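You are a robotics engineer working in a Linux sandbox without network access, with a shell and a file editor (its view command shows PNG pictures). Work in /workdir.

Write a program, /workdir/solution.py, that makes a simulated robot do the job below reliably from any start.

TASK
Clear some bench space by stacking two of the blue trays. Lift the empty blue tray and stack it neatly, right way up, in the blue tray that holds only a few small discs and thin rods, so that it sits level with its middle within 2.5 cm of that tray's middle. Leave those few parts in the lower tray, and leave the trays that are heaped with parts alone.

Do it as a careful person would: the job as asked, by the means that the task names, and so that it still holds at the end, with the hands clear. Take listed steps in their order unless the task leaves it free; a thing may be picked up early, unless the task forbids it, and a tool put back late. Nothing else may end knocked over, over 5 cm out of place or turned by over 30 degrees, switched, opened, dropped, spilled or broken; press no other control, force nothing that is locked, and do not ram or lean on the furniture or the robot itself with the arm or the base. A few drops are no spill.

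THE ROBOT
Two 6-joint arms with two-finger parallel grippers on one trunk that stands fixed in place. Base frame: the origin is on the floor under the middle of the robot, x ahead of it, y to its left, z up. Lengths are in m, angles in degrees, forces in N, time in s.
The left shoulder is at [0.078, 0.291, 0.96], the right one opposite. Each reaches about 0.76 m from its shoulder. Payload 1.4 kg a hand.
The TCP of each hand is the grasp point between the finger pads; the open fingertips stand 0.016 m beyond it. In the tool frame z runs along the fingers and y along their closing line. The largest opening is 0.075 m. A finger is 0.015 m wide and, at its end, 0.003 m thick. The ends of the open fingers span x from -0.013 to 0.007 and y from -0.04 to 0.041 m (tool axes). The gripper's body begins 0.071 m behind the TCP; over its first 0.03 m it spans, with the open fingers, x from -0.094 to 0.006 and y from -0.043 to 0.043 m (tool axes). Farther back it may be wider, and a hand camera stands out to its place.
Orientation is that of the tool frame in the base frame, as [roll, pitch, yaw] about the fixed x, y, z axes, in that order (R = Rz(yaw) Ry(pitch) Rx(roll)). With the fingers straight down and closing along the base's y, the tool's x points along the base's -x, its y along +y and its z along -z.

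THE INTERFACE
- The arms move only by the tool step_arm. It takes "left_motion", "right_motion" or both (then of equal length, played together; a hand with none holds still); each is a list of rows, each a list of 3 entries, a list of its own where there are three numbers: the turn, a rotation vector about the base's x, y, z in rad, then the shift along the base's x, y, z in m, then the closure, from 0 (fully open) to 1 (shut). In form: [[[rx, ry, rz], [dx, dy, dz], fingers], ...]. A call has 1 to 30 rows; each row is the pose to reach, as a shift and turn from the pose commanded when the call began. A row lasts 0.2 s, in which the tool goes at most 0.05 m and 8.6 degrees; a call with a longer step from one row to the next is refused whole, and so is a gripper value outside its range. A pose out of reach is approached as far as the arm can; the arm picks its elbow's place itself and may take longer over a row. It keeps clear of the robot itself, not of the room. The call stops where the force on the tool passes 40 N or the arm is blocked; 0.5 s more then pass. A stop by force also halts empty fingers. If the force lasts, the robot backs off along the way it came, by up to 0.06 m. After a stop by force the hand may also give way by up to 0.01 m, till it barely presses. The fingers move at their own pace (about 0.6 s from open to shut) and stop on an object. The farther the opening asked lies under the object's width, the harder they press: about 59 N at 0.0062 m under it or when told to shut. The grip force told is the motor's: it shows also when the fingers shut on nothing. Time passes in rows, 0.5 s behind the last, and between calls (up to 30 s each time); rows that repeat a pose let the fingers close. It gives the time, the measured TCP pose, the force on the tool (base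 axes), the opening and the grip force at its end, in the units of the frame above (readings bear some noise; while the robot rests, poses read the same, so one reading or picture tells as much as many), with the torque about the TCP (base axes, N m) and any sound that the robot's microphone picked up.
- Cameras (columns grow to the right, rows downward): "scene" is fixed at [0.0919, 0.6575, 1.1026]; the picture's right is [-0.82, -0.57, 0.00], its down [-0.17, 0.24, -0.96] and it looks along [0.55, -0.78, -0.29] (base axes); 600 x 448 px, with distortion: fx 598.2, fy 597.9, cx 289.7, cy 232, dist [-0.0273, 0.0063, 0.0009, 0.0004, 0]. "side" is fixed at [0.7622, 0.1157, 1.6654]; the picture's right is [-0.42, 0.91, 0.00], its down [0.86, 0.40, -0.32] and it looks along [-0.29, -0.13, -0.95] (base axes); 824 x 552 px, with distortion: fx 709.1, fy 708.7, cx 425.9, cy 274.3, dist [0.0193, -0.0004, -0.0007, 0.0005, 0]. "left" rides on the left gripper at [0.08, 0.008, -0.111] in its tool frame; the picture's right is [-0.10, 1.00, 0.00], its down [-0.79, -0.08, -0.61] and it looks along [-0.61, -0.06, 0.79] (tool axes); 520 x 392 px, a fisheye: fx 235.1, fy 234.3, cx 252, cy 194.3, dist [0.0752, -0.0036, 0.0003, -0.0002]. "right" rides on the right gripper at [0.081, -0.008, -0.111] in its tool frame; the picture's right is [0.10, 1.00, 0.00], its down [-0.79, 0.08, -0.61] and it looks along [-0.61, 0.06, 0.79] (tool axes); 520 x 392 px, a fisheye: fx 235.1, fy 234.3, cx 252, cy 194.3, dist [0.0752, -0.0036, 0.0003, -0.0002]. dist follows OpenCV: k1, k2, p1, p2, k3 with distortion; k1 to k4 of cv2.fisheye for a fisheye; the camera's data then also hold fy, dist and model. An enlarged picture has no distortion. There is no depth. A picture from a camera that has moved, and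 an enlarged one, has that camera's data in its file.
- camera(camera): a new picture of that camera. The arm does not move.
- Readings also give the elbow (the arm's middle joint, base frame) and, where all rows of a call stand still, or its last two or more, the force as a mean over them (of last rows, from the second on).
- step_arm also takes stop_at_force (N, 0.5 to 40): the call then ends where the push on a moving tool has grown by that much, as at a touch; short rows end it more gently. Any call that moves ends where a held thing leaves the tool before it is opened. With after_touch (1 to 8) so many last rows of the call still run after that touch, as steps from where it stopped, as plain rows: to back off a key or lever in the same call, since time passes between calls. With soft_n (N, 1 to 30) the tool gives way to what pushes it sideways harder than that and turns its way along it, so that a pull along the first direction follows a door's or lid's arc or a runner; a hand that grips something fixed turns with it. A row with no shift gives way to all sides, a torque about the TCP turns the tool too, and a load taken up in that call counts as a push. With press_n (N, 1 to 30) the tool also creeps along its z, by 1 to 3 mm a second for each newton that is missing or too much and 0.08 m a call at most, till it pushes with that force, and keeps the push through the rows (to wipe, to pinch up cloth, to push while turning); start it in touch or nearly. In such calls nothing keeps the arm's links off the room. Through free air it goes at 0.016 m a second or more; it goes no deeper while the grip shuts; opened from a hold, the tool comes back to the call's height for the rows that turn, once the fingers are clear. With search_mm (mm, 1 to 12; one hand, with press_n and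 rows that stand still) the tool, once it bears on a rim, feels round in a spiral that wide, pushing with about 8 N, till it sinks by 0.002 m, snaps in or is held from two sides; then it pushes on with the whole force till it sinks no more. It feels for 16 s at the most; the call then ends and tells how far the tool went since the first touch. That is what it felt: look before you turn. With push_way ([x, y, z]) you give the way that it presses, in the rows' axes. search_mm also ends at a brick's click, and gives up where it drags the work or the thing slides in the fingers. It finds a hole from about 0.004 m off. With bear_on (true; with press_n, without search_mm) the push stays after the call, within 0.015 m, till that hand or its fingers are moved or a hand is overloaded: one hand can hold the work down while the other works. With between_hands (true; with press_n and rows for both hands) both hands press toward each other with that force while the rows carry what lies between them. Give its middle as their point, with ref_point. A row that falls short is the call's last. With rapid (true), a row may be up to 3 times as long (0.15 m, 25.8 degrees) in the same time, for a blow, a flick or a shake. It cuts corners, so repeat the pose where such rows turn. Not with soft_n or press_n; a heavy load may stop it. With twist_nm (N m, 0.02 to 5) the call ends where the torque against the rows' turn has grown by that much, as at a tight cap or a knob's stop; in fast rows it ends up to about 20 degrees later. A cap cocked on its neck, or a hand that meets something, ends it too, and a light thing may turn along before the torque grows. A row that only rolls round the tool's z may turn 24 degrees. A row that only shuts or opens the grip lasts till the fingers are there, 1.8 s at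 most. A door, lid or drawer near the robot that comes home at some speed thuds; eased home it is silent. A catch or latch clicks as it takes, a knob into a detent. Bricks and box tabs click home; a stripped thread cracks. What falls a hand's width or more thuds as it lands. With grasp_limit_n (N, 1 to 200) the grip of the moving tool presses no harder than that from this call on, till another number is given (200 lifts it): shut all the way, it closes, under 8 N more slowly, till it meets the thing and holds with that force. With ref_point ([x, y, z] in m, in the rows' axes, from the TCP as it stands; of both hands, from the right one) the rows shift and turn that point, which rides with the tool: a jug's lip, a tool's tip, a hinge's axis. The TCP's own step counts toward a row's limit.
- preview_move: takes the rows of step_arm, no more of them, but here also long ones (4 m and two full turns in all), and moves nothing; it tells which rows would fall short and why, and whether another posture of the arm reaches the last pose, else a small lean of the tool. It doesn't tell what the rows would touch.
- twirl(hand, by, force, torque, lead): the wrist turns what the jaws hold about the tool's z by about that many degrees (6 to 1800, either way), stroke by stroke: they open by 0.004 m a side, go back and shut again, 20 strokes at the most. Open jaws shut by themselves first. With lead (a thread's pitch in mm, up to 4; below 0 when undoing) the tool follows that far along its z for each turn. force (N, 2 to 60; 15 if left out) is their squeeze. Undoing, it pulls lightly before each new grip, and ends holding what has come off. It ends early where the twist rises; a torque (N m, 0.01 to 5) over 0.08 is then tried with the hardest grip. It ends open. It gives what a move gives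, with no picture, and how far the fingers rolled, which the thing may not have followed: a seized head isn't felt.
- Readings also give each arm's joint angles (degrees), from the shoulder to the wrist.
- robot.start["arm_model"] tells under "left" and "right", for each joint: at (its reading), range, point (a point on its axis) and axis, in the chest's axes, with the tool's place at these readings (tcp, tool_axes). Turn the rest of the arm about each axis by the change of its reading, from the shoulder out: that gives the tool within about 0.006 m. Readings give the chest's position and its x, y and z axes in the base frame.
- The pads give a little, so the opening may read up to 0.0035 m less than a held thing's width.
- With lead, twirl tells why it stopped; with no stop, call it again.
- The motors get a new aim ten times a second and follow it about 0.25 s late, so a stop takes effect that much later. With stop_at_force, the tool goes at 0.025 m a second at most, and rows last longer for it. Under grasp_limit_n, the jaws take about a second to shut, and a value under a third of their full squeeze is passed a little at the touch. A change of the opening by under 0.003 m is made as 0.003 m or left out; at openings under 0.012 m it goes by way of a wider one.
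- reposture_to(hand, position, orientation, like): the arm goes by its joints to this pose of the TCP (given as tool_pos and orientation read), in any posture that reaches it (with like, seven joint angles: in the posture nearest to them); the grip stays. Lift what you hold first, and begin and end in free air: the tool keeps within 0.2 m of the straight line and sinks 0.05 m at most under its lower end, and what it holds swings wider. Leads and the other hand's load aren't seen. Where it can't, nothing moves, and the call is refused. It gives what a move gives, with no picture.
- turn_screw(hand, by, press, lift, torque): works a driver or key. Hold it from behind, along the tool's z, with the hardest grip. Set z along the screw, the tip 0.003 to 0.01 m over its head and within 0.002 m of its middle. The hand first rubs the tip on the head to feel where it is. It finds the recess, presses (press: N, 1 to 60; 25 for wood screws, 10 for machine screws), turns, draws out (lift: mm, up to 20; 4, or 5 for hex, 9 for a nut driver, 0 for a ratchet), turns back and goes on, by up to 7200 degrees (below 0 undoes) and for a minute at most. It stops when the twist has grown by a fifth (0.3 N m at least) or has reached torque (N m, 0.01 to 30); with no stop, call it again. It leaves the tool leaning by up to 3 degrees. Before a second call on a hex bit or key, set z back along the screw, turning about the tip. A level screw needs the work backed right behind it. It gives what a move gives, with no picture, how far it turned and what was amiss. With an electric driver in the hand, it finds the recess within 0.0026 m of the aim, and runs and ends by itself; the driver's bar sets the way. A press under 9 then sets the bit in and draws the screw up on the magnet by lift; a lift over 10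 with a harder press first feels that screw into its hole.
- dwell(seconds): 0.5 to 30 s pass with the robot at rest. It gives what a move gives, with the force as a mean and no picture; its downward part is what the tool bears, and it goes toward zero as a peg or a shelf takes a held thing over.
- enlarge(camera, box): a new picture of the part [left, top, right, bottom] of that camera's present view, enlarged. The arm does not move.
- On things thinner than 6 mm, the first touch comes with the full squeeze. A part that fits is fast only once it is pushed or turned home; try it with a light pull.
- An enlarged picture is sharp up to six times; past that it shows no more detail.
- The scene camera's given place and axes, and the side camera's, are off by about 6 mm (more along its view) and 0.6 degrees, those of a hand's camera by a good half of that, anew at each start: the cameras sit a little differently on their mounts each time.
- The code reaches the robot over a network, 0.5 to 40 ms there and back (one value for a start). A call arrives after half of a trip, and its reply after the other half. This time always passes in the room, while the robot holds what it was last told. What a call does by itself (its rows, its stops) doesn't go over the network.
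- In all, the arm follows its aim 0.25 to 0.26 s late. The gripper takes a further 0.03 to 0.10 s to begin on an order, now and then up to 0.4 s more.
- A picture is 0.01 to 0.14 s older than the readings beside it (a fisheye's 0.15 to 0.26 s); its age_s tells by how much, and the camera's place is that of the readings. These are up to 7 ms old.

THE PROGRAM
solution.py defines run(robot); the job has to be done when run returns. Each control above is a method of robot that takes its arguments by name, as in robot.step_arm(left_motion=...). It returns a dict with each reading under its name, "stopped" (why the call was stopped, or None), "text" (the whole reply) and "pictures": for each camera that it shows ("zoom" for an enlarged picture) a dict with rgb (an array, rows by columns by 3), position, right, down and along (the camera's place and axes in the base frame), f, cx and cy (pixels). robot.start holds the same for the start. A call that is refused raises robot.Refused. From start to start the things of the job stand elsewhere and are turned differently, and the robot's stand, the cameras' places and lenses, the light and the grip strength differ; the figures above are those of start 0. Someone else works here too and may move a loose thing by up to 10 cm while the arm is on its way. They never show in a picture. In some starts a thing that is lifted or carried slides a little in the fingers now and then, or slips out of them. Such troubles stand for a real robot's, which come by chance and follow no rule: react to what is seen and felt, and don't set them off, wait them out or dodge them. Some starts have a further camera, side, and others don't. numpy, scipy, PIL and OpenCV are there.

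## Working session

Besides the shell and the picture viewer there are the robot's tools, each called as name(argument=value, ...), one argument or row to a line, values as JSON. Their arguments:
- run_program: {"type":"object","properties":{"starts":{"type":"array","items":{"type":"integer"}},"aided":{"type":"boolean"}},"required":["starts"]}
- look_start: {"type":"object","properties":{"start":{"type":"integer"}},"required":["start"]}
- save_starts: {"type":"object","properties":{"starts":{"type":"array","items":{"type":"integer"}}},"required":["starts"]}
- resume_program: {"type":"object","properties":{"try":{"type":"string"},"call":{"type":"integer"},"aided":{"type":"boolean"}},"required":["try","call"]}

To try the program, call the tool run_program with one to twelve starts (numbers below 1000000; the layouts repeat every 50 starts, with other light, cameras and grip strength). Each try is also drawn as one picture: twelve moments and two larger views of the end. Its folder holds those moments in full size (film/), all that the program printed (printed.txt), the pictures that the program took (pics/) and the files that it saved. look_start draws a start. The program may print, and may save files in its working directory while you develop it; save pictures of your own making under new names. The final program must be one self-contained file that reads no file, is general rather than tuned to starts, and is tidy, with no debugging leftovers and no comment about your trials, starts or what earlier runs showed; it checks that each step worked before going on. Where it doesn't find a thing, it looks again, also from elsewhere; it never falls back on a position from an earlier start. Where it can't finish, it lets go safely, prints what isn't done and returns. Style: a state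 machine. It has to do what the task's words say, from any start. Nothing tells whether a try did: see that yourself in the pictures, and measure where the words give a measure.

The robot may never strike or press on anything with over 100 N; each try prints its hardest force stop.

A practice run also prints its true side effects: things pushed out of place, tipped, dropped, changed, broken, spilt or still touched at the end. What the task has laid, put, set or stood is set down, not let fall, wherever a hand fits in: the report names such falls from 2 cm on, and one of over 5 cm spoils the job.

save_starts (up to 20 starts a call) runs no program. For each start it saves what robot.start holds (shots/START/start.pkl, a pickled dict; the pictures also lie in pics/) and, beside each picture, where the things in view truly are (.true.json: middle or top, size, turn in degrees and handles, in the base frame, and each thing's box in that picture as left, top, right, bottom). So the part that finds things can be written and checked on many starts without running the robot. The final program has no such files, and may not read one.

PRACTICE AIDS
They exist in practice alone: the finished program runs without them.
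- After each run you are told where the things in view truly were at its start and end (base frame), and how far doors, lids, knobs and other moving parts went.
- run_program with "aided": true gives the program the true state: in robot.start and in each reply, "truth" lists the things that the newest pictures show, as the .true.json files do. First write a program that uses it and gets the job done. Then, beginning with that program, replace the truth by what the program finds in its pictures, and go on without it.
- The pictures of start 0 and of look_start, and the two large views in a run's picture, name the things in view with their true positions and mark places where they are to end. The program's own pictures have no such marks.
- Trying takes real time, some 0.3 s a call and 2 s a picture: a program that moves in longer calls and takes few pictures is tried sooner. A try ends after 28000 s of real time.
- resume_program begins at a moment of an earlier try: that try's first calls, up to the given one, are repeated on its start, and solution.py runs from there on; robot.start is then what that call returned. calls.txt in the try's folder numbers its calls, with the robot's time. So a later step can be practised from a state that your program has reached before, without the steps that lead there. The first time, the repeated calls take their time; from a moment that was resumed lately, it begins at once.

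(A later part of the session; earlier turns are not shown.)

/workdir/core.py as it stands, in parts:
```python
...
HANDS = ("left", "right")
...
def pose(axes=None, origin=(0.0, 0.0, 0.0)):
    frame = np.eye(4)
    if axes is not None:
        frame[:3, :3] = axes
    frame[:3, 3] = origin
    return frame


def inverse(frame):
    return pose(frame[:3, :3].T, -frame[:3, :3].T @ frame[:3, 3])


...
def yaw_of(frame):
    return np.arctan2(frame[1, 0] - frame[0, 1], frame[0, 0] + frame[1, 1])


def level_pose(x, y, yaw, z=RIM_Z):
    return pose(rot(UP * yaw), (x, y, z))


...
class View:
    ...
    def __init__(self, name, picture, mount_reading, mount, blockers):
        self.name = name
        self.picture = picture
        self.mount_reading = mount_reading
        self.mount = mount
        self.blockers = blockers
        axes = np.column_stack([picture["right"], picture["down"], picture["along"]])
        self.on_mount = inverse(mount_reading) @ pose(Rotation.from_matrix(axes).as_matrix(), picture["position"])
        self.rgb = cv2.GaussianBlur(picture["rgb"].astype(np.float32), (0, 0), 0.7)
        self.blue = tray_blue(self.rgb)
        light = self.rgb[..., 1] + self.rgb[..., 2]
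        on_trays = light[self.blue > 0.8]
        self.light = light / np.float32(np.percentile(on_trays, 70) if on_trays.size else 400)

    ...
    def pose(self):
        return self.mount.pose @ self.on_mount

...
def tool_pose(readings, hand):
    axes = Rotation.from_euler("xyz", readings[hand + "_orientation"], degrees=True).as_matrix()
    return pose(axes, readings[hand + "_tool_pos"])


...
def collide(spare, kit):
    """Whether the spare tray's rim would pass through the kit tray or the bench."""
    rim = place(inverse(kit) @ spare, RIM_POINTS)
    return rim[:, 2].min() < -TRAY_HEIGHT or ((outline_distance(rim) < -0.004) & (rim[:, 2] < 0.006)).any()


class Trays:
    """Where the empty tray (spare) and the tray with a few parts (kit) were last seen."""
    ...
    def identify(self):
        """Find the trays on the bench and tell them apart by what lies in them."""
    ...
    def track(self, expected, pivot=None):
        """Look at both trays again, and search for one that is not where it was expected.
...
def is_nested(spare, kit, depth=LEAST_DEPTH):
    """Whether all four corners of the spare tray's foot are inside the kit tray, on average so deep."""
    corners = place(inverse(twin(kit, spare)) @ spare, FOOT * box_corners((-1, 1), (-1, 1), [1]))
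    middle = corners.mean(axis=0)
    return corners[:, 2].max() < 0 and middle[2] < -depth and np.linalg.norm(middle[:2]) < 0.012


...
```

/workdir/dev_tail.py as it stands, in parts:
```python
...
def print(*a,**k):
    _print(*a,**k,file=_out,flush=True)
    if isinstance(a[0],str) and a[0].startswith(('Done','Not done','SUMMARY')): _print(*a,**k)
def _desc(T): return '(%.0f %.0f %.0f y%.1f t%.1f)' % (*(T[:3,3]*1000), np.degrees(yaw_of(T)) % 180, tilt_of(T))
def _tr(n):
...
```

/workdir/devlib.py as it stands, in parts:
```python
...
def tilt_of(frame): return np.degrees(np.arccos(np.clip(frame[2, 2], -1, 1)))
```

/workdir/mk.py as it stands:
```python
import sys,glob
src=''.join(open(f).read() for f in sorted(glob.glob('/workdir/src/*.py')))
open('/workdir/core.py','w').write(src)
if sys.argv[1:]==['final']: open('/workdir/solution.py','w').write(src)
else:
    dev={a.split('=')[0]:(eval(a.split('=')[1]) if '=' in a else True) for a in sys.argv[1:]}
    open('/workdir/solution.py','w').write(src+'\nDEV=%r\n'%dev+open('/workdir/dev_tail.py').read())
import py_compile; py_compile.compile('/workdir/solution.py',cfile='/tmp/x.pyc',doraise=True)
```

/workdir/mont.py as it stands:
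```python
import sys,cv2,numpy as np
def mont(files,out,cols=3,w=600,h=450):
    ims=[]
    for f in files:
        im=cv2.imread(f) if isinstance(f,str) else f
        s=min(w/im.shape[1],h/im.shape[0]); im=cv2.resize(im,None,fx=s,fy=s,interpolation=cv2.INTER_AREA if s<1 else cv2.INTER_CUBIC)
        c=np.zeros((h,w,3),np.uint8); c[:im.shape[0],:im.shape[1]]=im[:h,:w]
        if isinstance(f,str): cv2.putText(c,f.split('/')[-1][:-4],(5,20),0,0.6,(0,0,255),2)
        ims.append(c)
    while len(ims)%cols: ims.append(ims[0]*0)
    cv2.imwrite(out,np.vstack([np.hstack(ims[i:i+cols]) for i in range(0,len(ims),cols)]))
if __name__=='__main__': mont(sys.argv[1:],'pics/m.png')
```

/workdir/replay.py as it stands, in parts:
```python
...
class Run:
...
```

View /workdir/pics/m.png

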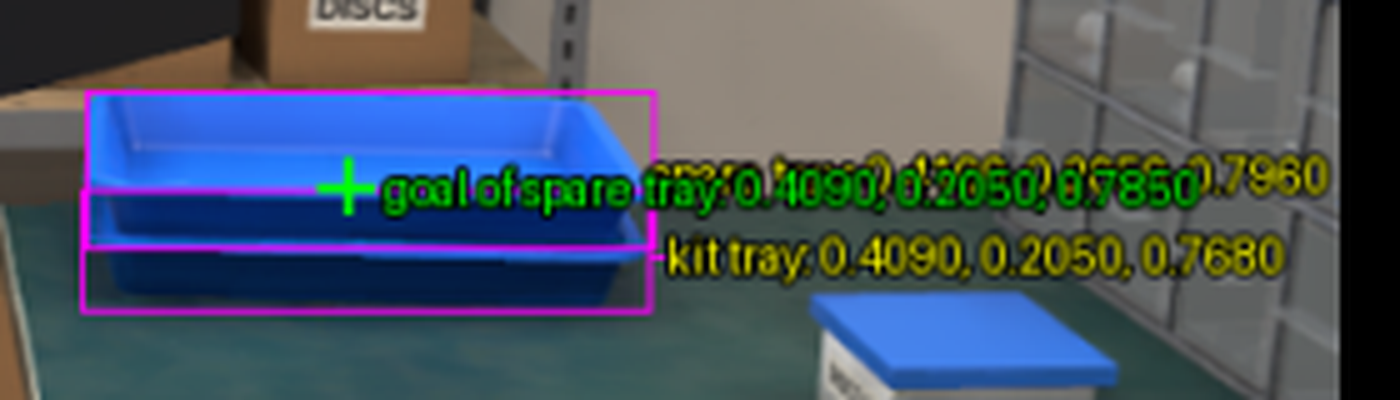

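run_program(
  starts=[30,31,32,33,34,35,36,37,38,39],
)

```text
start 30: the program ran to its end; ended at 87 s after 115 calls; force stops 0; side effects: none; picture: runs/028_start30/film.png
truly, at the start (base frame, m): spare tray middle [0.605, -0.139, 0.768], turned 135.0 degrees; kit tray middle [0.39, 0.079, 0.768], turned 26.0 degrees; wired heater core middle [0.346, 0.127, 0.757], turned 117.0 degrees; wired heater core middle [0.365, 0.095, 0.757], turned 121.0 degrees; wired heater core middle [0.328, 0.158, 0.757], turned 113.0 degrees; insulating sleeve middle [0.453, 0.082, 0.755], turned 108.0 degrees; insulating sleeve middle [0.465, 0.058, 0.755], turned 117.0 degrees; insulating sleeve middle [0.477, 0.033, 0.755], turned 126.0 degrees; disc tub lid middle [0.728, 0.12, 0.798], turned -45.0 degrees; disc tub middle [0.728, 0.12, 0.775], turned -45.0 degrees
truly, at the end (base frame, m): spare tray middle [0.389, 0.075, 0.796], turned -154.0 degrees; kit tray middle [0.39, 0.075, 0.768], turned 26.0 degrees; top left small parts cabinet drawer middle [0.7, 0.481, 0.984], slid to 0.0 (shut 0.0, open 0.125)
truly, parts that move: top left small parts cabinet drawer slides from 0 (shut) to 125 (open) mm: 0 at the start, 0 to 0 on the way, 0 at the end
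Done: the empty tray sits level in the tray with the few parts.

start 31: the program ran to its end; ended at 89 s after 122 calls; force stops 0; side effects: none; picture: runs/028_start31/film.png
truly, at the start (base frame, m): spare tray middle [0.598, -0.073, 0.768], turned 135.0 degrees; kit tray middle [0.426, 0.197, 0.768], turned -37.0 degrees; wired heater core middle [0.429, 0.227, 0.757], turned 58.0 degrees; insulating sleeve middle [0.441, 0.121, 0.755], turned 54.0 degrees; insulating sleeve middle [0.425, 0.099, 0.755], turned 63.0 degrees; insulating sleeve middle [0.457, 0.142, 0.755], turned 45.0 degrees; wired heater core middle [0.449, 0.258, 0.757], turned 54.0 degrees; wired heater core middle [0.469, 0.289, 0.757], turned 50.0 degrees; disc tub lid middle [0.728, 0.12, 0.798], turned -45.0 degrees; disc tub middle [0.728, 0.12, 0.775], turned -45.0 degrees; plastic shell middle [0.669, 0.451, 0.869], turned 45.0 degrees; fibre wick middle [0.738, 0.383, 0.867], turned 45.0 degrees
truly, at the end (base frame, m): spare tray middle [0.42, 0.202, 0.796], turned 144.0 degrees; kit tray middle [0.42, 0.202, 0.768], turned -36.0 degrees; top left small parts cabinet drawer middle [0.7, 0.482, 0.984], slid to 0.0 (shut 0.0, open 0.125)
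truly, parts that move: top left small parts cabinet drawer slides from 0 (shut) to 125 (open) mm: 0 at the start, 0 to 0 on the way, 0 at the end; middle second small parts cabinet drawer slides from 0 (shut) to 125 (open) mm: 0 at the start, 0 to 0 on the way, 0 at the end; middle left small parts cabinet drawer slides from 0 (shut) to 125 (open) mm: 0 at the start, 0 to 0 on the way, 0 at the end; bottom left small parts cabinet drawer slides from 0 (shut) to 125 (open) mm: 0 at the start, 0 to 0 on the way, 0 at the end; bottom second small parts cabinet drawer slides from 0 (shut) to 125 (open) mm: 0 at the start, 0 to 0 on the way, 0 at the end
Done: the empty tray sits level in the tray with the few parts.

start 32: the program ran to its end; ended at 70 s after 99 calls; force stops 0; side effects: none; picture: runs/028_start32/film.png
truly, at the start (base frame, m): spare tray middle [0.607, -0.16, 0.768], turned 135.0 degrees; kit tray middle [0.407, 0.17, 0.768], turned -63.0 degrees; insulating sleeve middle [0.411, 0.107, 0.755], turned 19.0 degrees; wired heater core middle [0.422, 0.196, 0.757], turned 32.0 degrees; wired heater core middle [0.453, 0.215, 0.756], turned 28.0 degrees; wired heater core middle [0.484, 0.235, 0.756], turned 24.0 degrees
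truly, at the end (base frame, m): spare tray middle [0.404, 0.171, 0.796], turned 117.0 degrees; kit tray middle [0.404, 0.171, 0.768], turned -63.0 degrees; top left small parts cabinet drawer middle [0.7, 0.481, 0.984], slid to 0.0 (shut 0.0, open 0.125)
truly, parts that move: top left small parts cabinet drawer slides from 0 (shut) to 125 (open) mm: 0 at the start, 0 to 0 on the way, 0 at the end; middle left small parts cabinet drawer slides from 0 (shut) to 125 (open) mm: 0 at the start, 0 to 0 on the way, 0 at the end; bottom left small parts cabinet drawer slides from 0 (shut) to 125 (open) mm: 0 at the start, 0 to 0 on the way, 0 at the end; middle second small parts cabinet drawer slides from 0 (shut) to 125 (open) mm: 0 at the start, 0 to 0 on the way, 0 at the end; bottom second small parts cabinet drawer slides from 0 (shut) to 125 (open) mm: 0 at the start, 0 to 0 on the way, 0 at the end
Done: the empty tray sits level in the tray with the few parts.

start 33: the program ran to its end; ended at 74 s after 97 calls; force stops 0; side effects: none; picture: runs/028_start33/film.png
truly, at the start (base frame, m): spare tray middle [0.652, -0.216, 0.768], turned 135.0 degrees; kit tray middle [0.494, 0.129, 0.768], turned -136.0 degrees; insulating sleeve middle [0.397, 0.146, 0.755], turned -36.0 degrees; insulating sleeve middle [0.416, 0.126, 0.755], turned -45.0 degrees; insulating sleeve middle [0.434, 0.107, 0.755], turned -54.0 degrees; wired heater core middle [0.522, 0.122, 0.757], turned -41.0 degrees; wired heater core middle [0.55, 0.097, 0.757], turned -45.0 degrees; wired heater core middle [0.578, 0.073, 0.757], turned -49.0 degrees
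truly, at the end (base frame, m): spare tray middle [0.492, 0.125, 0.796], turned -137.0 degrees; kit tray middle [0.492, 0.124, 0.768], turned -137.0 degrees
Done: the empty tray sits level in the tray with the few parts.

start 34: the program ran to its end; ended at 49 s after 63 calls; force stops 0; side effects: none; picture: runs/028_start34/film.png
truly, at the start (base frame, m): spare tray middle [0.649, -0.112, 0.768], turned 135.0 degrees; kit tray middle [0.467, 0.1, 0.768], turned -47.0 degrees; wired heater core middle [0.474, 0.129, 0.757], turned 48.0 degrees; wired heater core middle [0.499, 0.156, 0.757], turned 44.0 degrees; insulating sleeve middle [0.448, 0.004, 0.755], turned 53.0 degrees; insulating sleeve middle [0.468, 0.023, 0.755], turned 44.0 degrees; insulating sleeve middle [0.488, 0.041, 0.755], turned 35.0 degrees; wired heater core middle [0.524, 0.184, 0.757], turned 40.0 degrees
truly, at the end (base frame, m): spare tray middle [0.605, -0.053, 0.77], turned 133.0 degrees; kit tray middle [0.466, 0.101, 0.768], turned -47.0 degrees
Done: the empty tray sits level in the tray with the few parts.

start 35: the program ran to its end; ended at 68 s after 94 calls; force stops 0; side effects: none; picture: runs/028_start35/film.png
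truly, at the start (base frame, m): spare tray middle [0.605, -0.094, 0.768], turned 135.0 degrees; kit tray middle [0.382, 0.116, 0.768], turned 2.0 degrees; wired heater core middle [0.361, 0.177, 0.757], turned 93.0 degrees; wired heater core middle [0.365, 0.141, 0.757], turned 97.0 degrees; wired heater core middle [0.357, 0.214, 0.757], turned 89.0 degrees; insulating sleeve middle [0.44, 0.093, 0.755], turned 84.0 degrees; insulating sleeve middle [0.441, 0.066, 0.755], turned 93.0 degrees; insulating sleeve middle [0.442, 0.039, 0.755], turned 102.0 degrees; disc tub lid middle [0.728, 0.12, 0.798], turned -45.0 degrees; disc tub middle [0.728, 0.12, 0.775], turned -45.0 degrees; plastic shell middle [0.669, 0.451, 0.869], turned 45.0 degrees; fibre wick middle [0.738, 0.383, 0.867], turned 45.0 degrees
truly, at the end (base frame, m): spare tray middle [0.379, 0.112, 0.796], turned -179.0 degrees; kit tray middle [0.379, 0.112, 0.768], turned 1.0 degrees; top left small parts cabinet drawer middle [0.7, 0.482, 0.984], slid to 0.0 (shut 0.0, open 0.125)
truly, parts that move: top left small parts cabinet drawer slides from 0 (shut) to 125 (open) mm: 0 at the start, 0 to 0 on the way, 0 at the end
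Done: the empty tray sits level in the tray with the few parts.

start 36: the program ran to its end; ended at 78 s after 101 calls; force stops 0; side effects: none; picture: runs/028_start36/film.png
truly, at the start (base frame, m): spare tray middle [0.642, -0.073, 0.768], turned 135.0 degrees; kit tray middle [0.425, 0.141, 0.768], turned -51.0 degrees; wired heater core middle [0.434, 0.169, 0.757], turned 44.0 degrees; wired heater core middle [0.461, 0.194, 0.757], turned 40.0 degrees; wired heater core middle [0.488, 0.22, 0.757], turned 36.0 degrees; insulating sleeve middle [0.442, 0.08, 0.755], turned 31.0 degrees; insulating sleeve middle [0.421, 0.063, 0.755], turned 40.0 degrees; insulating sleeve middle [0.4, 0.046, 0.755], turned 49.0 degrees; disc tub lid middle [0.728, 0.191, 0.798], turned -45.0 degrees; disc tub middle [0.728, 0.191, 0.775], turned -45.0 degrees
truly, at the end (base frame, m): spare tray middle [0.422, 0.141, 0.796], turned 128.0 degrees; kit tray middle [0.422, 0.141, 0.768], turned -51.0 degrees
Done: the empty tray sits level in the tray with the few parts.

start 37: the program ran to its end; ended at 104 s after 141 calls; force stops 0; side effects: none; picture: runs/028_start37/film.png
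truly, at the start (base frame, m): spare tray middle [0.673, -0.116, 0.768], turned 135.0 degrees; kit tray middle [0.543, 0.207, 0.768], turned -94.0 degrees; insulating sleeve middle [0.461, 0.154, 0.755], turned 6.0 degrees; insulating sleeve middle [0.487, 0.152, 0.755], turned -3.0 degrees; insulating sleeve middle [0.514, 0.15, 0.755], turned -12.0 degrees; wired heater core middle [0.569, 0.221, 0.757], turned 1.0 degrees; wired heater core middle [0.606, 0.222, 0.756], turned -3.0 degrees; wired heater core middle [0.643, 0.222, 0.756], turned -7.0 degrees
truly, at the end (base frame, m): spare tray middle [0.545, 0.222, 0.796], turned 87.0 degrees; kit tray middle [0.545, 0.222, 0.768], turned -93.0 degrees
truly, parts that move: middle second small parts cabinet drawer slides from 0 (shut) to 125 (open) mm: 0 at the start, 0 to 0 on the way, 0 at the end; bottom second small parts cabinet drawer slides from 0 (shut) to 125 (open) mm: 0 at the start, 0 to 0 on the way, 0 at the end; middle left small parts cabinet drawer slides from 0 (shut) to 125 (open) mm: 0 at the start, 0 to 0 on the way, 0 at the end; bottom left small parts cabinet drawer slides from 0 (shut) to 125 (open) mm: 0 at the start, 0 to 0 on the way, 0 at the end; top left small parts cabinet drawer slides from 0 (shut) to 125 (open) mm: 0 at the start, 0 to 0 on the way, 0 at the end; top second small parts cabinet drawer slides from 0 (shut) to 125 (open) mm: 0 at the start, 0 to 0 on the way, 0 at the end; bottom third small parts cabinet drawer slides from 0 (shut) to 125 (open) mm: 0 at the start, 0 to 0 on the way, 0 at the end; middle third small parts cabinet drawer slides from 0 (shut) to 125 (open) mm: 0 at the start, 0 to 0 on the way, 0 at the end
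Done: the empty tray sits level in the tray with the few parts.

start 38: the program ran to its end; ended at 138 s after 178 calls; force stops 0; side effects: none; picture: runs/028_start38/film.png
truly, at the start (base frame, m): spare tray middle [0.651, -0.121, 0.768], turned 135.0 degrees; kit tray middle [0.53, 0.244, 0.768], turned -67.0 degrees; insulating sleeve middle [0.48, 0.16, 0.755], turned 33.0 degrees; insulating sleeve middle [0.504, 0.17, 0.755], turned 24.0 degrees; insulating sleeve middle [0.529, 0.181, 0.755], turned 15.0 degrees; wired heater core middle [0.546, 0.268, 0.757], turned 28.0 degrees; wired heater core middle [0.579, 0.286, 0.757], turned 24.0 degrees; wired heater core middle [0.612, 0.303, 0.757], turned 20.0 degrees; disc tub lid middle [0.764, 0.156, 0.798], turned -45.0 degrees; disc tub middle [0.764, 0.156, 0.775], turned -45.0 degrees
truly, at the end (base frame, m): spare tray middle [0.525, 0.246, 0.796], turned 112.0 degrees; kit tray middle [0.524, 0.246, 0.768], turned -68.0 degrees
truly, parts that move: middle second small parts cabinet drawer slides from 0 (shut) to 125 (open) mm: 0 at the start, 0 to 0 on the way, 0 at the end; bottom second small parts cabinet drawer slides from 0 (shut) to 125 (open) mm: 0 at the start, 0 to 0 on the way, 0 at the end; middle left small parts cabinet drawer slides from 0 (shut) to 125 (open) mm: 0 at the start, 0 to 0 on the way, 0 at the end; bottom left small parts cabinet drawer slides from 0 (shut) to 125 (open) mm: 0 at the start, 0 to 0 on the way, 0 at the end; top left small parts cabinet drawer slides from 0 (shut) to 125 (open) mm: 0 at the start, 0 to 0 on the way, 0 at the end; top second small parts cabinet drawer slides from 0 (shut) to 125 (open) mm: 0 at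 the start, 0 to 0 on the way, 0 at the end; bottom third small parts cabinet drawer slides from 0 (shut) to 125 (open) mm: 0 at the start, 0 to 0 on the way, 0 at the end; middle third small parts cabinet drawer slides from 0 (shut) to 125 (open) mm: 0 at the start, 0 to 0 on the way, 0 at the end
Done: the empty tray sits level in the tray with the few parts.

start 39: the program ran to its end; ended at 71 s after 95 calls; force stops 0; side effects: none; picture: runs/028_start39/film.png
truly, at the start (base frame, m): spare tray middle [0.593, -0.075, 0.768], turned 135.0 degrees; kit tray middle [0.445, 0.163, 0.768], turned -45.0 degrees; insulating sleeve middle [0.431, 0.066, 0.755], turned 55.0 degrees; wired heater core middle [0.452, 0.191, 0.757], turned 50.0 degrees; insulating sleeve middle [0.45, 0.085, 0.755], turned 46.0 degrees; wired heater core middle [0.476, 0.22, 0.757], turned 46.0 degrees; insulating sleeve middle [0.469, 0.104, 0.755], turned 37.0 degrees; wired heater core middle [0.5, 0.248, 0.757], turned 42.0 degrees
truly, at the end (base frame, m): spare tray middle [0.442, 0.162, 0.796], turned 135.0 degrees; kit tray middle [0.442, 0.162, 0.768], turned -45.0 degrees
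Done: the empty tray sits level in the tray with the few parts.
```

View /workdir/runs/028_start34/film.png

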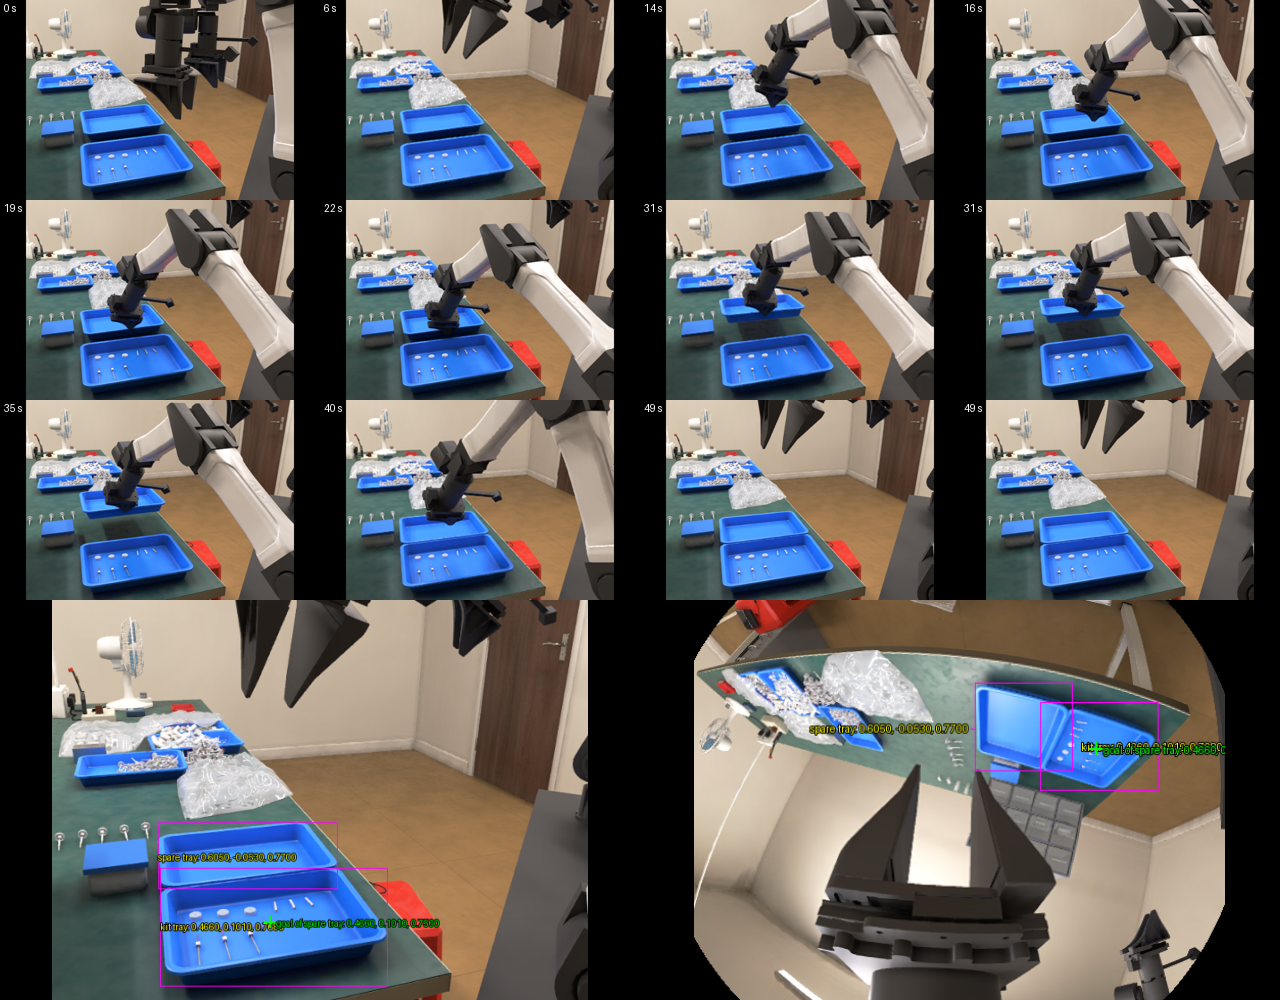

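```bash
cd /workdir && cut -c1-170 runs/028_start34/calls.txt | tail -40; ls runs/028_start34/pics | tr '\n' ' '; cat t7.py
```

```text
24 22.0 s dwell
25 22.0 s camera
26 22.0 s camera
27 22.0 s camera
28 22.0 s camera
29 23.7 s step_arm
30 24.4 s step_arm
31 25.4 s dwell
32 25.4 s camera
33 25.4 s camera
34 25.4 s camera
35 25.4 s camera
36 27.3 s step_arm
37 29.2 s step_arm
38 30.3 s step_arm
39 31.3 s dwell
40 31.3 s camera
41 31.4 s camera
42 31.4 s camera
43 31.4 s camera
44 32.9 s step_arm
45 33.6 s step_arm
46 34.6 s dwell
47 34.6 s camera
48 34.6 s camera
49 34.6 s camera
50 34.6 s camera
51 37.5 s step_arm
52 38.2 s step_arm
53 40.2 s step_arm
54 41.2 s step_arm
55 42.1 s step_arm
56 43.2 s step_arm
57 44.1 s step_arm
58 47.8 s step_arm
59 48.8 s dwell
60 48.8 s camera
61 48.9 s camera
62 48.9 s camera
63 48.9 s camera
000_left.json 000_left.png 000_right.json 000_right.png 000_scene.json 000_scene.png 000_side.json 000_side.png 005_scene.json 005_scene.png 006_right.json 006_right.png 007_left.json 007_left.png 008_side.json 008_side.png 014_scene.json 014_scene.png 015_right.json 015_right.png 016_left.json 016_left.png 017_side.json 017_side.png 021_scene.json 021_scene.png 022_right.json 022_right.png 023_left.json 023_left.png 024_side.json 024_side.png 027_scene.json 027_scene.png 028_right.json 028_right.png 029_left.json 029_left.png 030_side.json 030_side.png 034_scene.json 034_scene.png 035_right.json 035_right.png 036_left.json 036_left.png 037_side.json 037_side.png 043_scene.json 043_scene.png 044_right.json 044_right.png 045_left.json 045_left.png 046_side.json 046_side.png 050_scene.json 050_scene.png 051_right.json 051_right.png 052_left.json 052_left.png 053_side.json 053_side.png 065_scene.json 065_scene.png 066_right.json 066_right.png 067_left.json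 067_left.png 068_side.json 068_side.png from replay import *
def rel_true(e):
    s,k=e['truth']['spare tray'],e['truth']['kit tray']
    return (np.array(s['centre'])-k['centre'])*1000, s['tilt']
def replay(d,names=None,verbose=True):
    R=Run(d); out=[]
    rig=R.rig(1,names); T=Trays(rig)
    for n,e in R.log.items():
        rig.robot.n=n; t=time.time()
        vs=[]
        tv=Rig.take_views
        def tk(self): vs[:]=tv(self); return vs
        Rig.take_views=tk
        ok=T.identify() if e['what']=='identify' else T.track(*e['args'])
        Rig.take_views=tv
        t=time.time()-t
        if T.spare is None: print(n,'FAIL'); continue
        c=support(vs,[T.spare,T.kit]); r,tl=rel_true(e); est=(T.spare-T.kit)[:3,3]*1000
        out.append((ok,np.linalg.norm(r[:2])<30 and r[2]<50,*(est-r),tilt_of(T.spare)-tl,share(c[:,0]),share(c[:,1])))
        if verbose or not ok: print(d,n,'ok' if ok else 'FAIL','%.1fs'%t,'rel',r.round(0),tl,'err',(est-r).round(1),'tilt %.1f'%tilt_of(T.spare),' '.join('%s %d/%d %d/%d' % (x.name[:2], *c[k].ravel()) for k,x in enumerate(vs)))
    return np.array(out,float)
if __name__=='__main__':
    a=sys.argv[1:]; names=None; q='-q' in a
    if '-n' in a: names=['scene','right','left']
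    for d in a:
        if d[0]!='-':
            o=replay(d,names,not q); near=o[:,1]>0
            if q: print(d,'ok %d/%d'%(o[:,0].sum(),len(o)),'near: max|err|',np.abs(o[near,2:6]).max(0).round(1) if near.any() else None,'mean',o[near,2:5].mean(0).round(1) if near.any() else None,'min share',o[:,6:].min(0).round(2),'far max',np.abs(o[~near,2:6]).max(0).round(1))
```

```bash
cd /workdir && python mk.py && cat replay.py t21.py
```

```text
from devlib import *
from mont import mont
class Run:
    def __init__(s,d):
        s.d=d if '/' in d else 'runs/'+d
        L=pickle.load(open(s.d+'/log.pkl','rb')); s.log={e['n']:e for e in L['log']}; s.start=L['start']
        s.names=list(L['log'][0]['mounts'])
        s.files={n:[f for f in sorted(glob.glob(f'{s.d}/pics/*_{n}.png'),key=lambda f:int(os.path.basename(f).split('_')[0])) if not os.path.basename(f).startswith('000_')] for n in s.names}
        s.kins={h:Kinematics(s.start,h) for h in HANDS}
    def pic(s,n,name):
        f=s.files[name][n-1]; j=json.load(open(f[:-4]+'.json')); j=dict(j); j['rgb']=cv2.imread(f)[...,::-1].copy()
        if 'f' not in j: j['f']=j['fx']
        return j
    def views(s,n,names=None,after=True):
        e=s.log[n]; vs=[mkview(e['readings'],k,s.pic(n,k),s.kins) for k in names or s.names]
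        for v in vs: v.on_mount=shifted(v.on_mount,e.get('offsets',{}).get(v.name,0.0))
        if after:
            for v in vs: v.mount=Guess(e['mounts'][v.name],CALIBRATED)
        return vs
    def rig(s,n,names=None):
        e=s.log[n]; r=Rig.__new__(Rig); r.readings=dict(e['readings'],arm_model=s.start['arm_model'])
        r.arms={h:Arm(r,h) for h in HANDS}; r.cameras=names or s.names; r.camera_offsets=dict(e.get('offsets',{h:np.zeros(3) for h in HANDS}))
        for h in HANDS: r.arms[h].error=e['old_errors'][h]
        r.mounts={k:(a,Guess(b,c)) for k,(a,b,c) in e['old_mounts'].items()}
        class Rob:
            n=None
            def dwell(_,seconds): return s.log[_.n]['readings']
            def camera(_,camera): return {'pictures':{camera:s.pic(_.n,camera)}}
        r.robot=Rob(); r.robot.n=n
        return r
def crop(view,im,T,scale,pad=25):
    px,ok=view.project(place(T,RIM_POINTS))
    if not ok.any(): return im
    lo=np.maximum((px[ok].min(0)-pad)*scale,0).astype(int); hi=((px[ok].max(0)+pad)*scale).astype(int)
    return im[lo[1]:hi[1],lo[0]:hi[0]]
if __name__=='__main__':
    ims=[]
    for a in sys.argv[1:]:
        d,n=a.split(':'); R=Run(d); n=int(n); e=R.log[n]
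        for v in R.views(n): ims.append(crop(v,draw(v,[e['spare'],e['kit']],3),e['kit'],3,20))
    mont(ims,'pics/m.png',cols=len(R.names),w=480,h=360)
from replay import *
ims=[]
for a in sys.argv[1:]:
    d,n,h=a.split(':'); R=Run(d); n=int(n); e=R.log[n]; v=R.views(n,[h])[0]
    c=support([v],[e['spare'],e['kit']]); im=draw(v,[e['spare'],e['kit']],2)[:560,100:940].copy()
    cv2.putText(im,'%s %s'%(a,c.ravel()),(5,20),0,0.6,(0,0,255),2); ims.append(im)
mont(ims,'pics/m.png',cols=2,w=780,h=520)
```

run_program(
  starts=[34],
  aided=true,
)

```text
start 34: the program ran to its end; ended at 74 s after 105 calls; force stops 0; side effects: none; picture: runs/029_start34/film.png
truly, at the start (base frame, m): spare tray middle [0.649, -0.112, 0.768], turned 135.0 degrees; kit tray middle [0.467, 0.1, 0.768], turned -47.0 degrees; wired heater core middle [0.474, 0.129, 0.757], turned 48.0 degrees; wired heater core middle [0.499, 0.156, 0.757], turned 44.0 degrees; insulating sleeve middle [0.448, 0.004, 0.755], turned 53.0 degrees; insulating sleeve middle [0.468, 0.023, 0.755], turned 44.0 degrees; insulating sleeve middle [0.488, 0.041, 0.755], turned 35.0 degrees; wired heater core middle [0.524, 0.184, 0.757], turned 40.0 degrees
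truly, at the end (base frame, m): spare tray middle [0.464, 0.1, 0.796], turned 133.0 degrees; kit tray middle [0.464, 0.1, 0.768], turned -47.0 degrees
truly, parts that move: middle left small parts cabinet drawer slides from 0 (shut) to 125 (open) mm: 0 at the start, 0 to 0 on the way, 0 at the end; bottom left small parts cabinet drawer slides from 0 (shut) to 125 (open) mm: 0 at the start, 0 to 0 on the way, 0 at the end; middle second small parts cabinet drawer slides from 0 (shut) to 125 (open) mm: 0 at the start, 0 to 0 on the way, 0 at the end; bottom second small parts cabinet drawer slides from 0 (shut) to 125 (open) mm: 0 at the start, 0 to 0 on the way, 0 at the end
Done: the empty tray sits level in the tray with the few parts.
SUMMARY SURV:2 CHOO:1 APPR:1 GRAS:1 LIFT:1 CARR:2 ALIG:1 INSE:1 RELE:1 fails 0 swings ['l6', 'i5']
```

```bash
cd /workdir && cat > t25.py <<'EOF'
from replay import *
R=Run('029_start34')
def pic(k,name):
    f=glob.glob(f'runs/028_start34/pics/{k:03d}_{name}.png')[0]; j=dict(json.load(open(f[:-4]+'.json'))); j['rgb']=cv2.imread(f)[...,::-1].copy(); j.setdefault('f',j.get('fx')); return j
def campose(p): return pose(Rotation.from_matrix(np.column_stack([p['right'],p['down'],p['along']])).as_matrix(),p['position'])
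names=['scene','right','left','side']
def readings(k0):
    r=dict(R.log[1]['readings'])
    for h in HANDS:
        on=inverse(tool_pose(r,h))@campose(R.pic(1,h)); T=campose(pic(k0+names.index(h),h))@inverse(on)
        r[h+'_tool_pos']=T[:3,3]; r[h+'_orientation']=Rotation.from_matrix(T[:3,:3]).as_euler('xyz',degrees=True)
    return r
def setup(cams):
    rig=R.rig(1,cams); rig.camera_offsets={}
    class Rob:
        def dwell(_,seconds): return readings(_.k)
        def camera(_,camera): return {'pictures':{camera:pic(_.k+names.index(camera),camera)}}
    rig.robot=Rob(); rig.robot.k=5
    T=Trays(rig); assert T.identify(); rig.robot.k=65
    return rig,T
def d(T): return '(%.0f %.0f %.0f y%.1f t%.1f)' % (*(T[:3,3]*1000), np.degrees(yaw_of(T)) % 180, tilt_of(T))
if __name__=='__main__':
  for cams in (names,names[:3]):
    for sh in (0.3,0.45):
        rig,T=setup(cams)
        exp=level_pose(*(T.spare[:2,3]+sh*(T.kit-T.spare)[:2,3]),yaw_of(T.spare),0.861)
        s0=core.sighting
        def sg(v,t,r):
            f=s0(v,t,r)
            if len(t)==2 and '-v' in sys.argv: print('   ',d(t[0].expected),'->',d(f.poses[0]),d(f.poses[1]),np.round(f.shares,2),collide(*f.poses))
            return f
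        core.sighting=sg
        ok=T.track(exp); core.sighting=s0
        print(len(cams),sh,'track',ok,d(T.spare),d(T.kit),'nested',is_nested(T.spare,T.kit))
    rig,T=setup(cams); print('identify',T.identify(),d(T.spare),d(T.kit))
EOF
python t25.py -v
```

```text
    (595 -48 861 y134.9 t0.0) -> (605 -59 851 y132.3 t5.6) (468 100 786 y132.7 t0.0) [0.17 0.91] False
    (595 -48 861 y134.9 t0.0) -> (606 -53 788 y132.6 t1.2) (468 100 786 y132.7 t0.0) [0.99 1.  ] True
    (605 -59 851 y132.3 t5.6) -> (606 -58 837 y132.4 t3.5) (468 100 786 y132.7 t0.0) [0.59 0.6 ] False
    (595 -48 861 y134.9 t0.0) -> (606 -53 788 y132.6 t1.2) (468 100 786 y132.7 t0.0) [0.99 1.  ] True
    (595 -48 861 y134.9 t0.0) -> (606 -53 788 y132.6 t1.2) (468 100 786 y132.7 t0.0) [0.99 1.  ] True
    (595 -48 861 y134.9 t0.0) -> (606 -53 788 y132.6 t1.2) (468 100 786 y132.7 t0.0) [0.99 1.  ] True
    (595 -48 861 y134.9 t0.0) -> (606 -53 788 y132.6 t1.2) (468 100 786 y132.7 t0.0) [0.99 1.  ] True
    (606 -52 786 y132.0 t0.0) -> (606 -53 788 y132.6 t1.2) (468 100 786 y132.7 t0.0) [0.99 1.  ] True
    (690 74 786 y48.0 t0.0) -> (688 75 808 y47.9 t8.2) (468 100 786 y132.5 t0.0) [0.28 0.82] False
    (606 -52 786 y132.0 t0.0) -> (606 -53 788 y132.6 t1.2) (468 100 786 y132.7 t0.0) [0.99 1.  ] True
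    (606 -52 786 y132.0 t0.0) -> (606 -53 788 y132.6 t1.2) (468 100 786 y132.7 t0.0) [0.99 1.  ] True
    (606 -52 786 y132.0 t0.0) -> (606 -53 788 y132.6 t1.2) (468 100 786 y132.7 t0.0) [0.99 1.  ] True
    (564 -4 811 y132.0 t0.0) -> (606 -53 788 y132.6 t1.2) (468 100 786 y132.7 t0.0) [0.99 1.  ] True
    (648 122 811 y48.0 t0.0) -> (658 108 805 y45.1 t0.5) (468 100 786 y132.6 t0.0) [0.23 0.8 ] False
    (570 -70 811 y132.0 t0.0) -> (606 -53 788 y132.6 t1.2) (468 100 786 y132.7 t0.0) [0.99 1.  ] True
    (456 62 811 y132.0 t0.0) -> (503 56 800 y133.2 t7.8) (468 100 786 y132.6 t0.0) [0.35 0.74] True
    (576 -22 811 y132.0 t0.0) -> (606 -53 788 y132.6 t1.2) (468 100 786 y132.7 t0.0) [0.99 1.  ] True
    (600 -58 811 y132.0 t0.0) -> (606 -53 788 y132.6 t1.2) (468 100 786 y132.7 t0.0) [0.99 1.  ] True
    (474 86 811 y132.0 t0.0) -> (541 19 788 y132.2 t1.1) (468 100 786 y132.6 t0.0) [0.43 1.  ] True
    (606 -58 837 y132.4 t3.5) -> (606 -58 838 y132.4 t1.7) (468 100 786 y132.8 t0.0) [0.57 0.64] False
4 0.3 track False (649 -112 786 y134.9 t0.1) (469 100 785 y132.8 t0.1) nested False
    (568 -16 861 y134.9 t0.0) -> (576 -25 849 y131.3 t6.5) (468 100 786 y132.6 t0.0) [0.09 0.94] False
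    (568 -16 861 y134.9 t0.0) -> (606 -53 788 y132.6 t1.2) (468 100 786 y132.7 t0.0) [0.99 1.  ] True
    (576 -25 849 y131.3 t6.5) -> (603 -50 791 y132.6 t0.9) (468 100 786 y132.7 t0.0) [0.8 1. ] False
    (606 -52 786 y132.0 t0.0) -> (606 -53 788 y132.6 t1.2) (468 100 786 y132.7 t0.0) [0.99 1.  ] True
    (690 74 786 y48.0 t0.0) -> (688 75 808 y47.9 t8.2) (468 100 786 y132.5 t0.0) [0.28 0.82] False
    (606 -52 786 y132.0 t0.0) -> (606 -53 788 y132.6 t1.2) (468 100 786 y132.7 t0.0) [0.99 1.  ] True
    (606 -52 786 y132.0 t0.0) -> (606 -53 788 y132.6 t1.2) (468 100 786 y132.7 t0.0) [0.99 1.  ] True
    (606 -52 786 y132.0 t0.0) -> (606 -53 788 y132.6 t1.2) (468 100 786 y132.7 t0.0) [0.99 1.  ] True
    (564 -4 811 y132.0 t0.0) -> (606 -53 788 y132.6 t1.2) (468 100 786 y132.7 t0.0) [0.99 1.  ] True
    (648 122 811 y48.0 t0.0) -> (658 108 805 y45.1 t0.5) (468 100 786 y132.6 t0.0) [0.23 0.8 ] False
    (570 -70 811 y132.0 t0.0) -> (606 -53 788 y132.6 t1.2) (468 100 786 y132.7 t0.0) [0.99 1.  ] True
    (456 62 811 y132.0 t0.0) -> (503 57 800 y133.2 t8.0) (468 100 786 y132.6 t0.0) [0.36 0.74] True
    (576 -22 811 y132.0 t0.0) -> (606 -53 788 y132.6 t1.2) (468 100 786 y132.7 t0.0) [0.99 1.  ] True
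    (600 -58 811 y132.0 t0.0) -> (606 -53 788 y132.6 t1.2) (468 100 786 y132.7 t0.0) [0.99 1.  ] True
    (474 86 811 y132.0 t0.0) -> (542 18 788 y132.2 t0.9) (468 100 786 y132.6 t0.0) [0.43 1.  ] True
    (603 -50 791 y132.6 t0.9) -> (606 -53 788 y132.6 t1.2) (468 100 786 y132.7 t0.0) [0.99 1.  ] True
4 0.45 track True (603 -50 791 y132.6 t0.9) (468 100 786 y132.7 t0.0) nested False
identify False (649 -112 786 y134.9 t0.1) (469 100 785 y132.8 t0.1)
    (594 -49 861 y134.7 t0.0) -> (590 -40 854 y133.2 t3.0) (468 99 786 y132.4 t0.0) [0.11 0.89] False
    (594 -49 861 y134.7 t0.0) -> (577 -51 870 y132.9 t5.4) (468 99 786 y132.4 t0.0) [0.18 0.89] False
    (577 -51 870 y132.9 t5.4) -> (573 -53 872 y132.9 t4.7) (468 99 786 y132.4 t0.0) [0.18 0.89] False
    (606 -58 786 y132.0 t0.0) -> (606 -56 788 y132.5 t1.1) (468 99 786 y132.5 t0.0) [0.99 1.  ] True
    (690 74 786 y48.0 t0.0) -> (689 72 807 y47.2 t8.3) (468 99 786 y132.1 t0.0) [0.3  0.84] False
    (600 -52 786 y132.0 t0.0) -> (606 -56 788 y132.5 t1.1) (468 99 786 y132.5 t0.0) [0.99 1.  ] True
    (600 -52 786 y132.0 t0.0) -> (606 -56 788 y132.5 t1.1) (468 99 786 y132.5 t0.0) [0.99 1.  ] True
    (564 -10 811 y132.0 t0.0) -> (606 -56 788 y132.5 t1.1) (468 99 786 y132.5 t0.0) [0.99 1.  ] True
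    (648 116 811 y42.0 t0.0) -> (659 105 802 y44.6 t0.9) (468 99 786 y132.2 t0.0) [0.23 0.82] False
    (570 -70 811 y132.0 t0.0) -> (606 -56 788 y132.5 t1.1) (468 99 786 y132.5 t0.0) [0.99 1.  ] True
    (456 62 811 y132.0 t0.0) -> (541 15 788 y132.1 t0.6) (467 99 786 y132.4 t0.0) [0.45 1.  ] True
    (576 -22 811 y132.0 t0.0) -> (606 -56 788 y132.5 t1.1) (468 99 786 y132.5 t0.0) [0.99 1.  ] True
    (689 72 807 y47.2 t8.3) -> (678 81 813 y47.3 t8.4) (468 99 786 y132.3 t0.0) [0.28 0.67] False
3 0.3 track False (648 -112 787 y134.7 t0.1) (468 98 785 y132.6 t0.1) nested False
    (567 -17 861 y134.7 t0.0) -> (570 -20 861 y131.5 t4.6) (468 99 786 y132.4 t0.0) [0.06 0.89] False
    (567 -17 861 y134.7 t0.0) -> (599 -34 824 y144.2 t15.0) (468 99 786 y132.6 t0.0) [0.34 0.99] True
    (570 -20 861 y131.5 t4.6) -> (591 -40 815 y131.0 t2.0) (468 99 786 y132.5 t0.0) [0.37 0.67] False
    (567 -17 861 y134.7 t0.0) -> (599 -34 824 y144.2 t15.0) (467 99 786 y132.6 t0.0) [0.34 0.99] True
    (567 -17 861 y134.7 t0.0) -> (599 -35 824 y144.2 t15.0) (468 99 786 y132.6 t0.0) [0.34 0.99] True
    (567 -17 861 y134.7 t0.0) -> (599 -34 824 y144.3 t15.1) (468 99 786 y132.6 t0.0) [0.34 0.99] True
    (606 -58 786 y132.0 t0.0) -> (606 -56 788 y132.5 t1.1) (468 99 786 y132.5 t0.0) [0.99 1.  ] True
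    (462 104 786 y132.0 t0.0) -> (467 100 786 y132.8 t0.5) (467 99 786 y132.4 t0.0) [1. 1.] False
    (467 100 786 y132.8 t0.5) -> (468 100 786 y132.9 t0.5) (467 99 786 y132.4 t0.0) [1. 1.] False
3 0.45 track True (467 100 786 y132.8 t0.5) (467 99 786 y132.4 t0.0) nested True
identify False (648 -112 787 y134.7 t0.1) (468 98 785 y132.6 t0.1)
```

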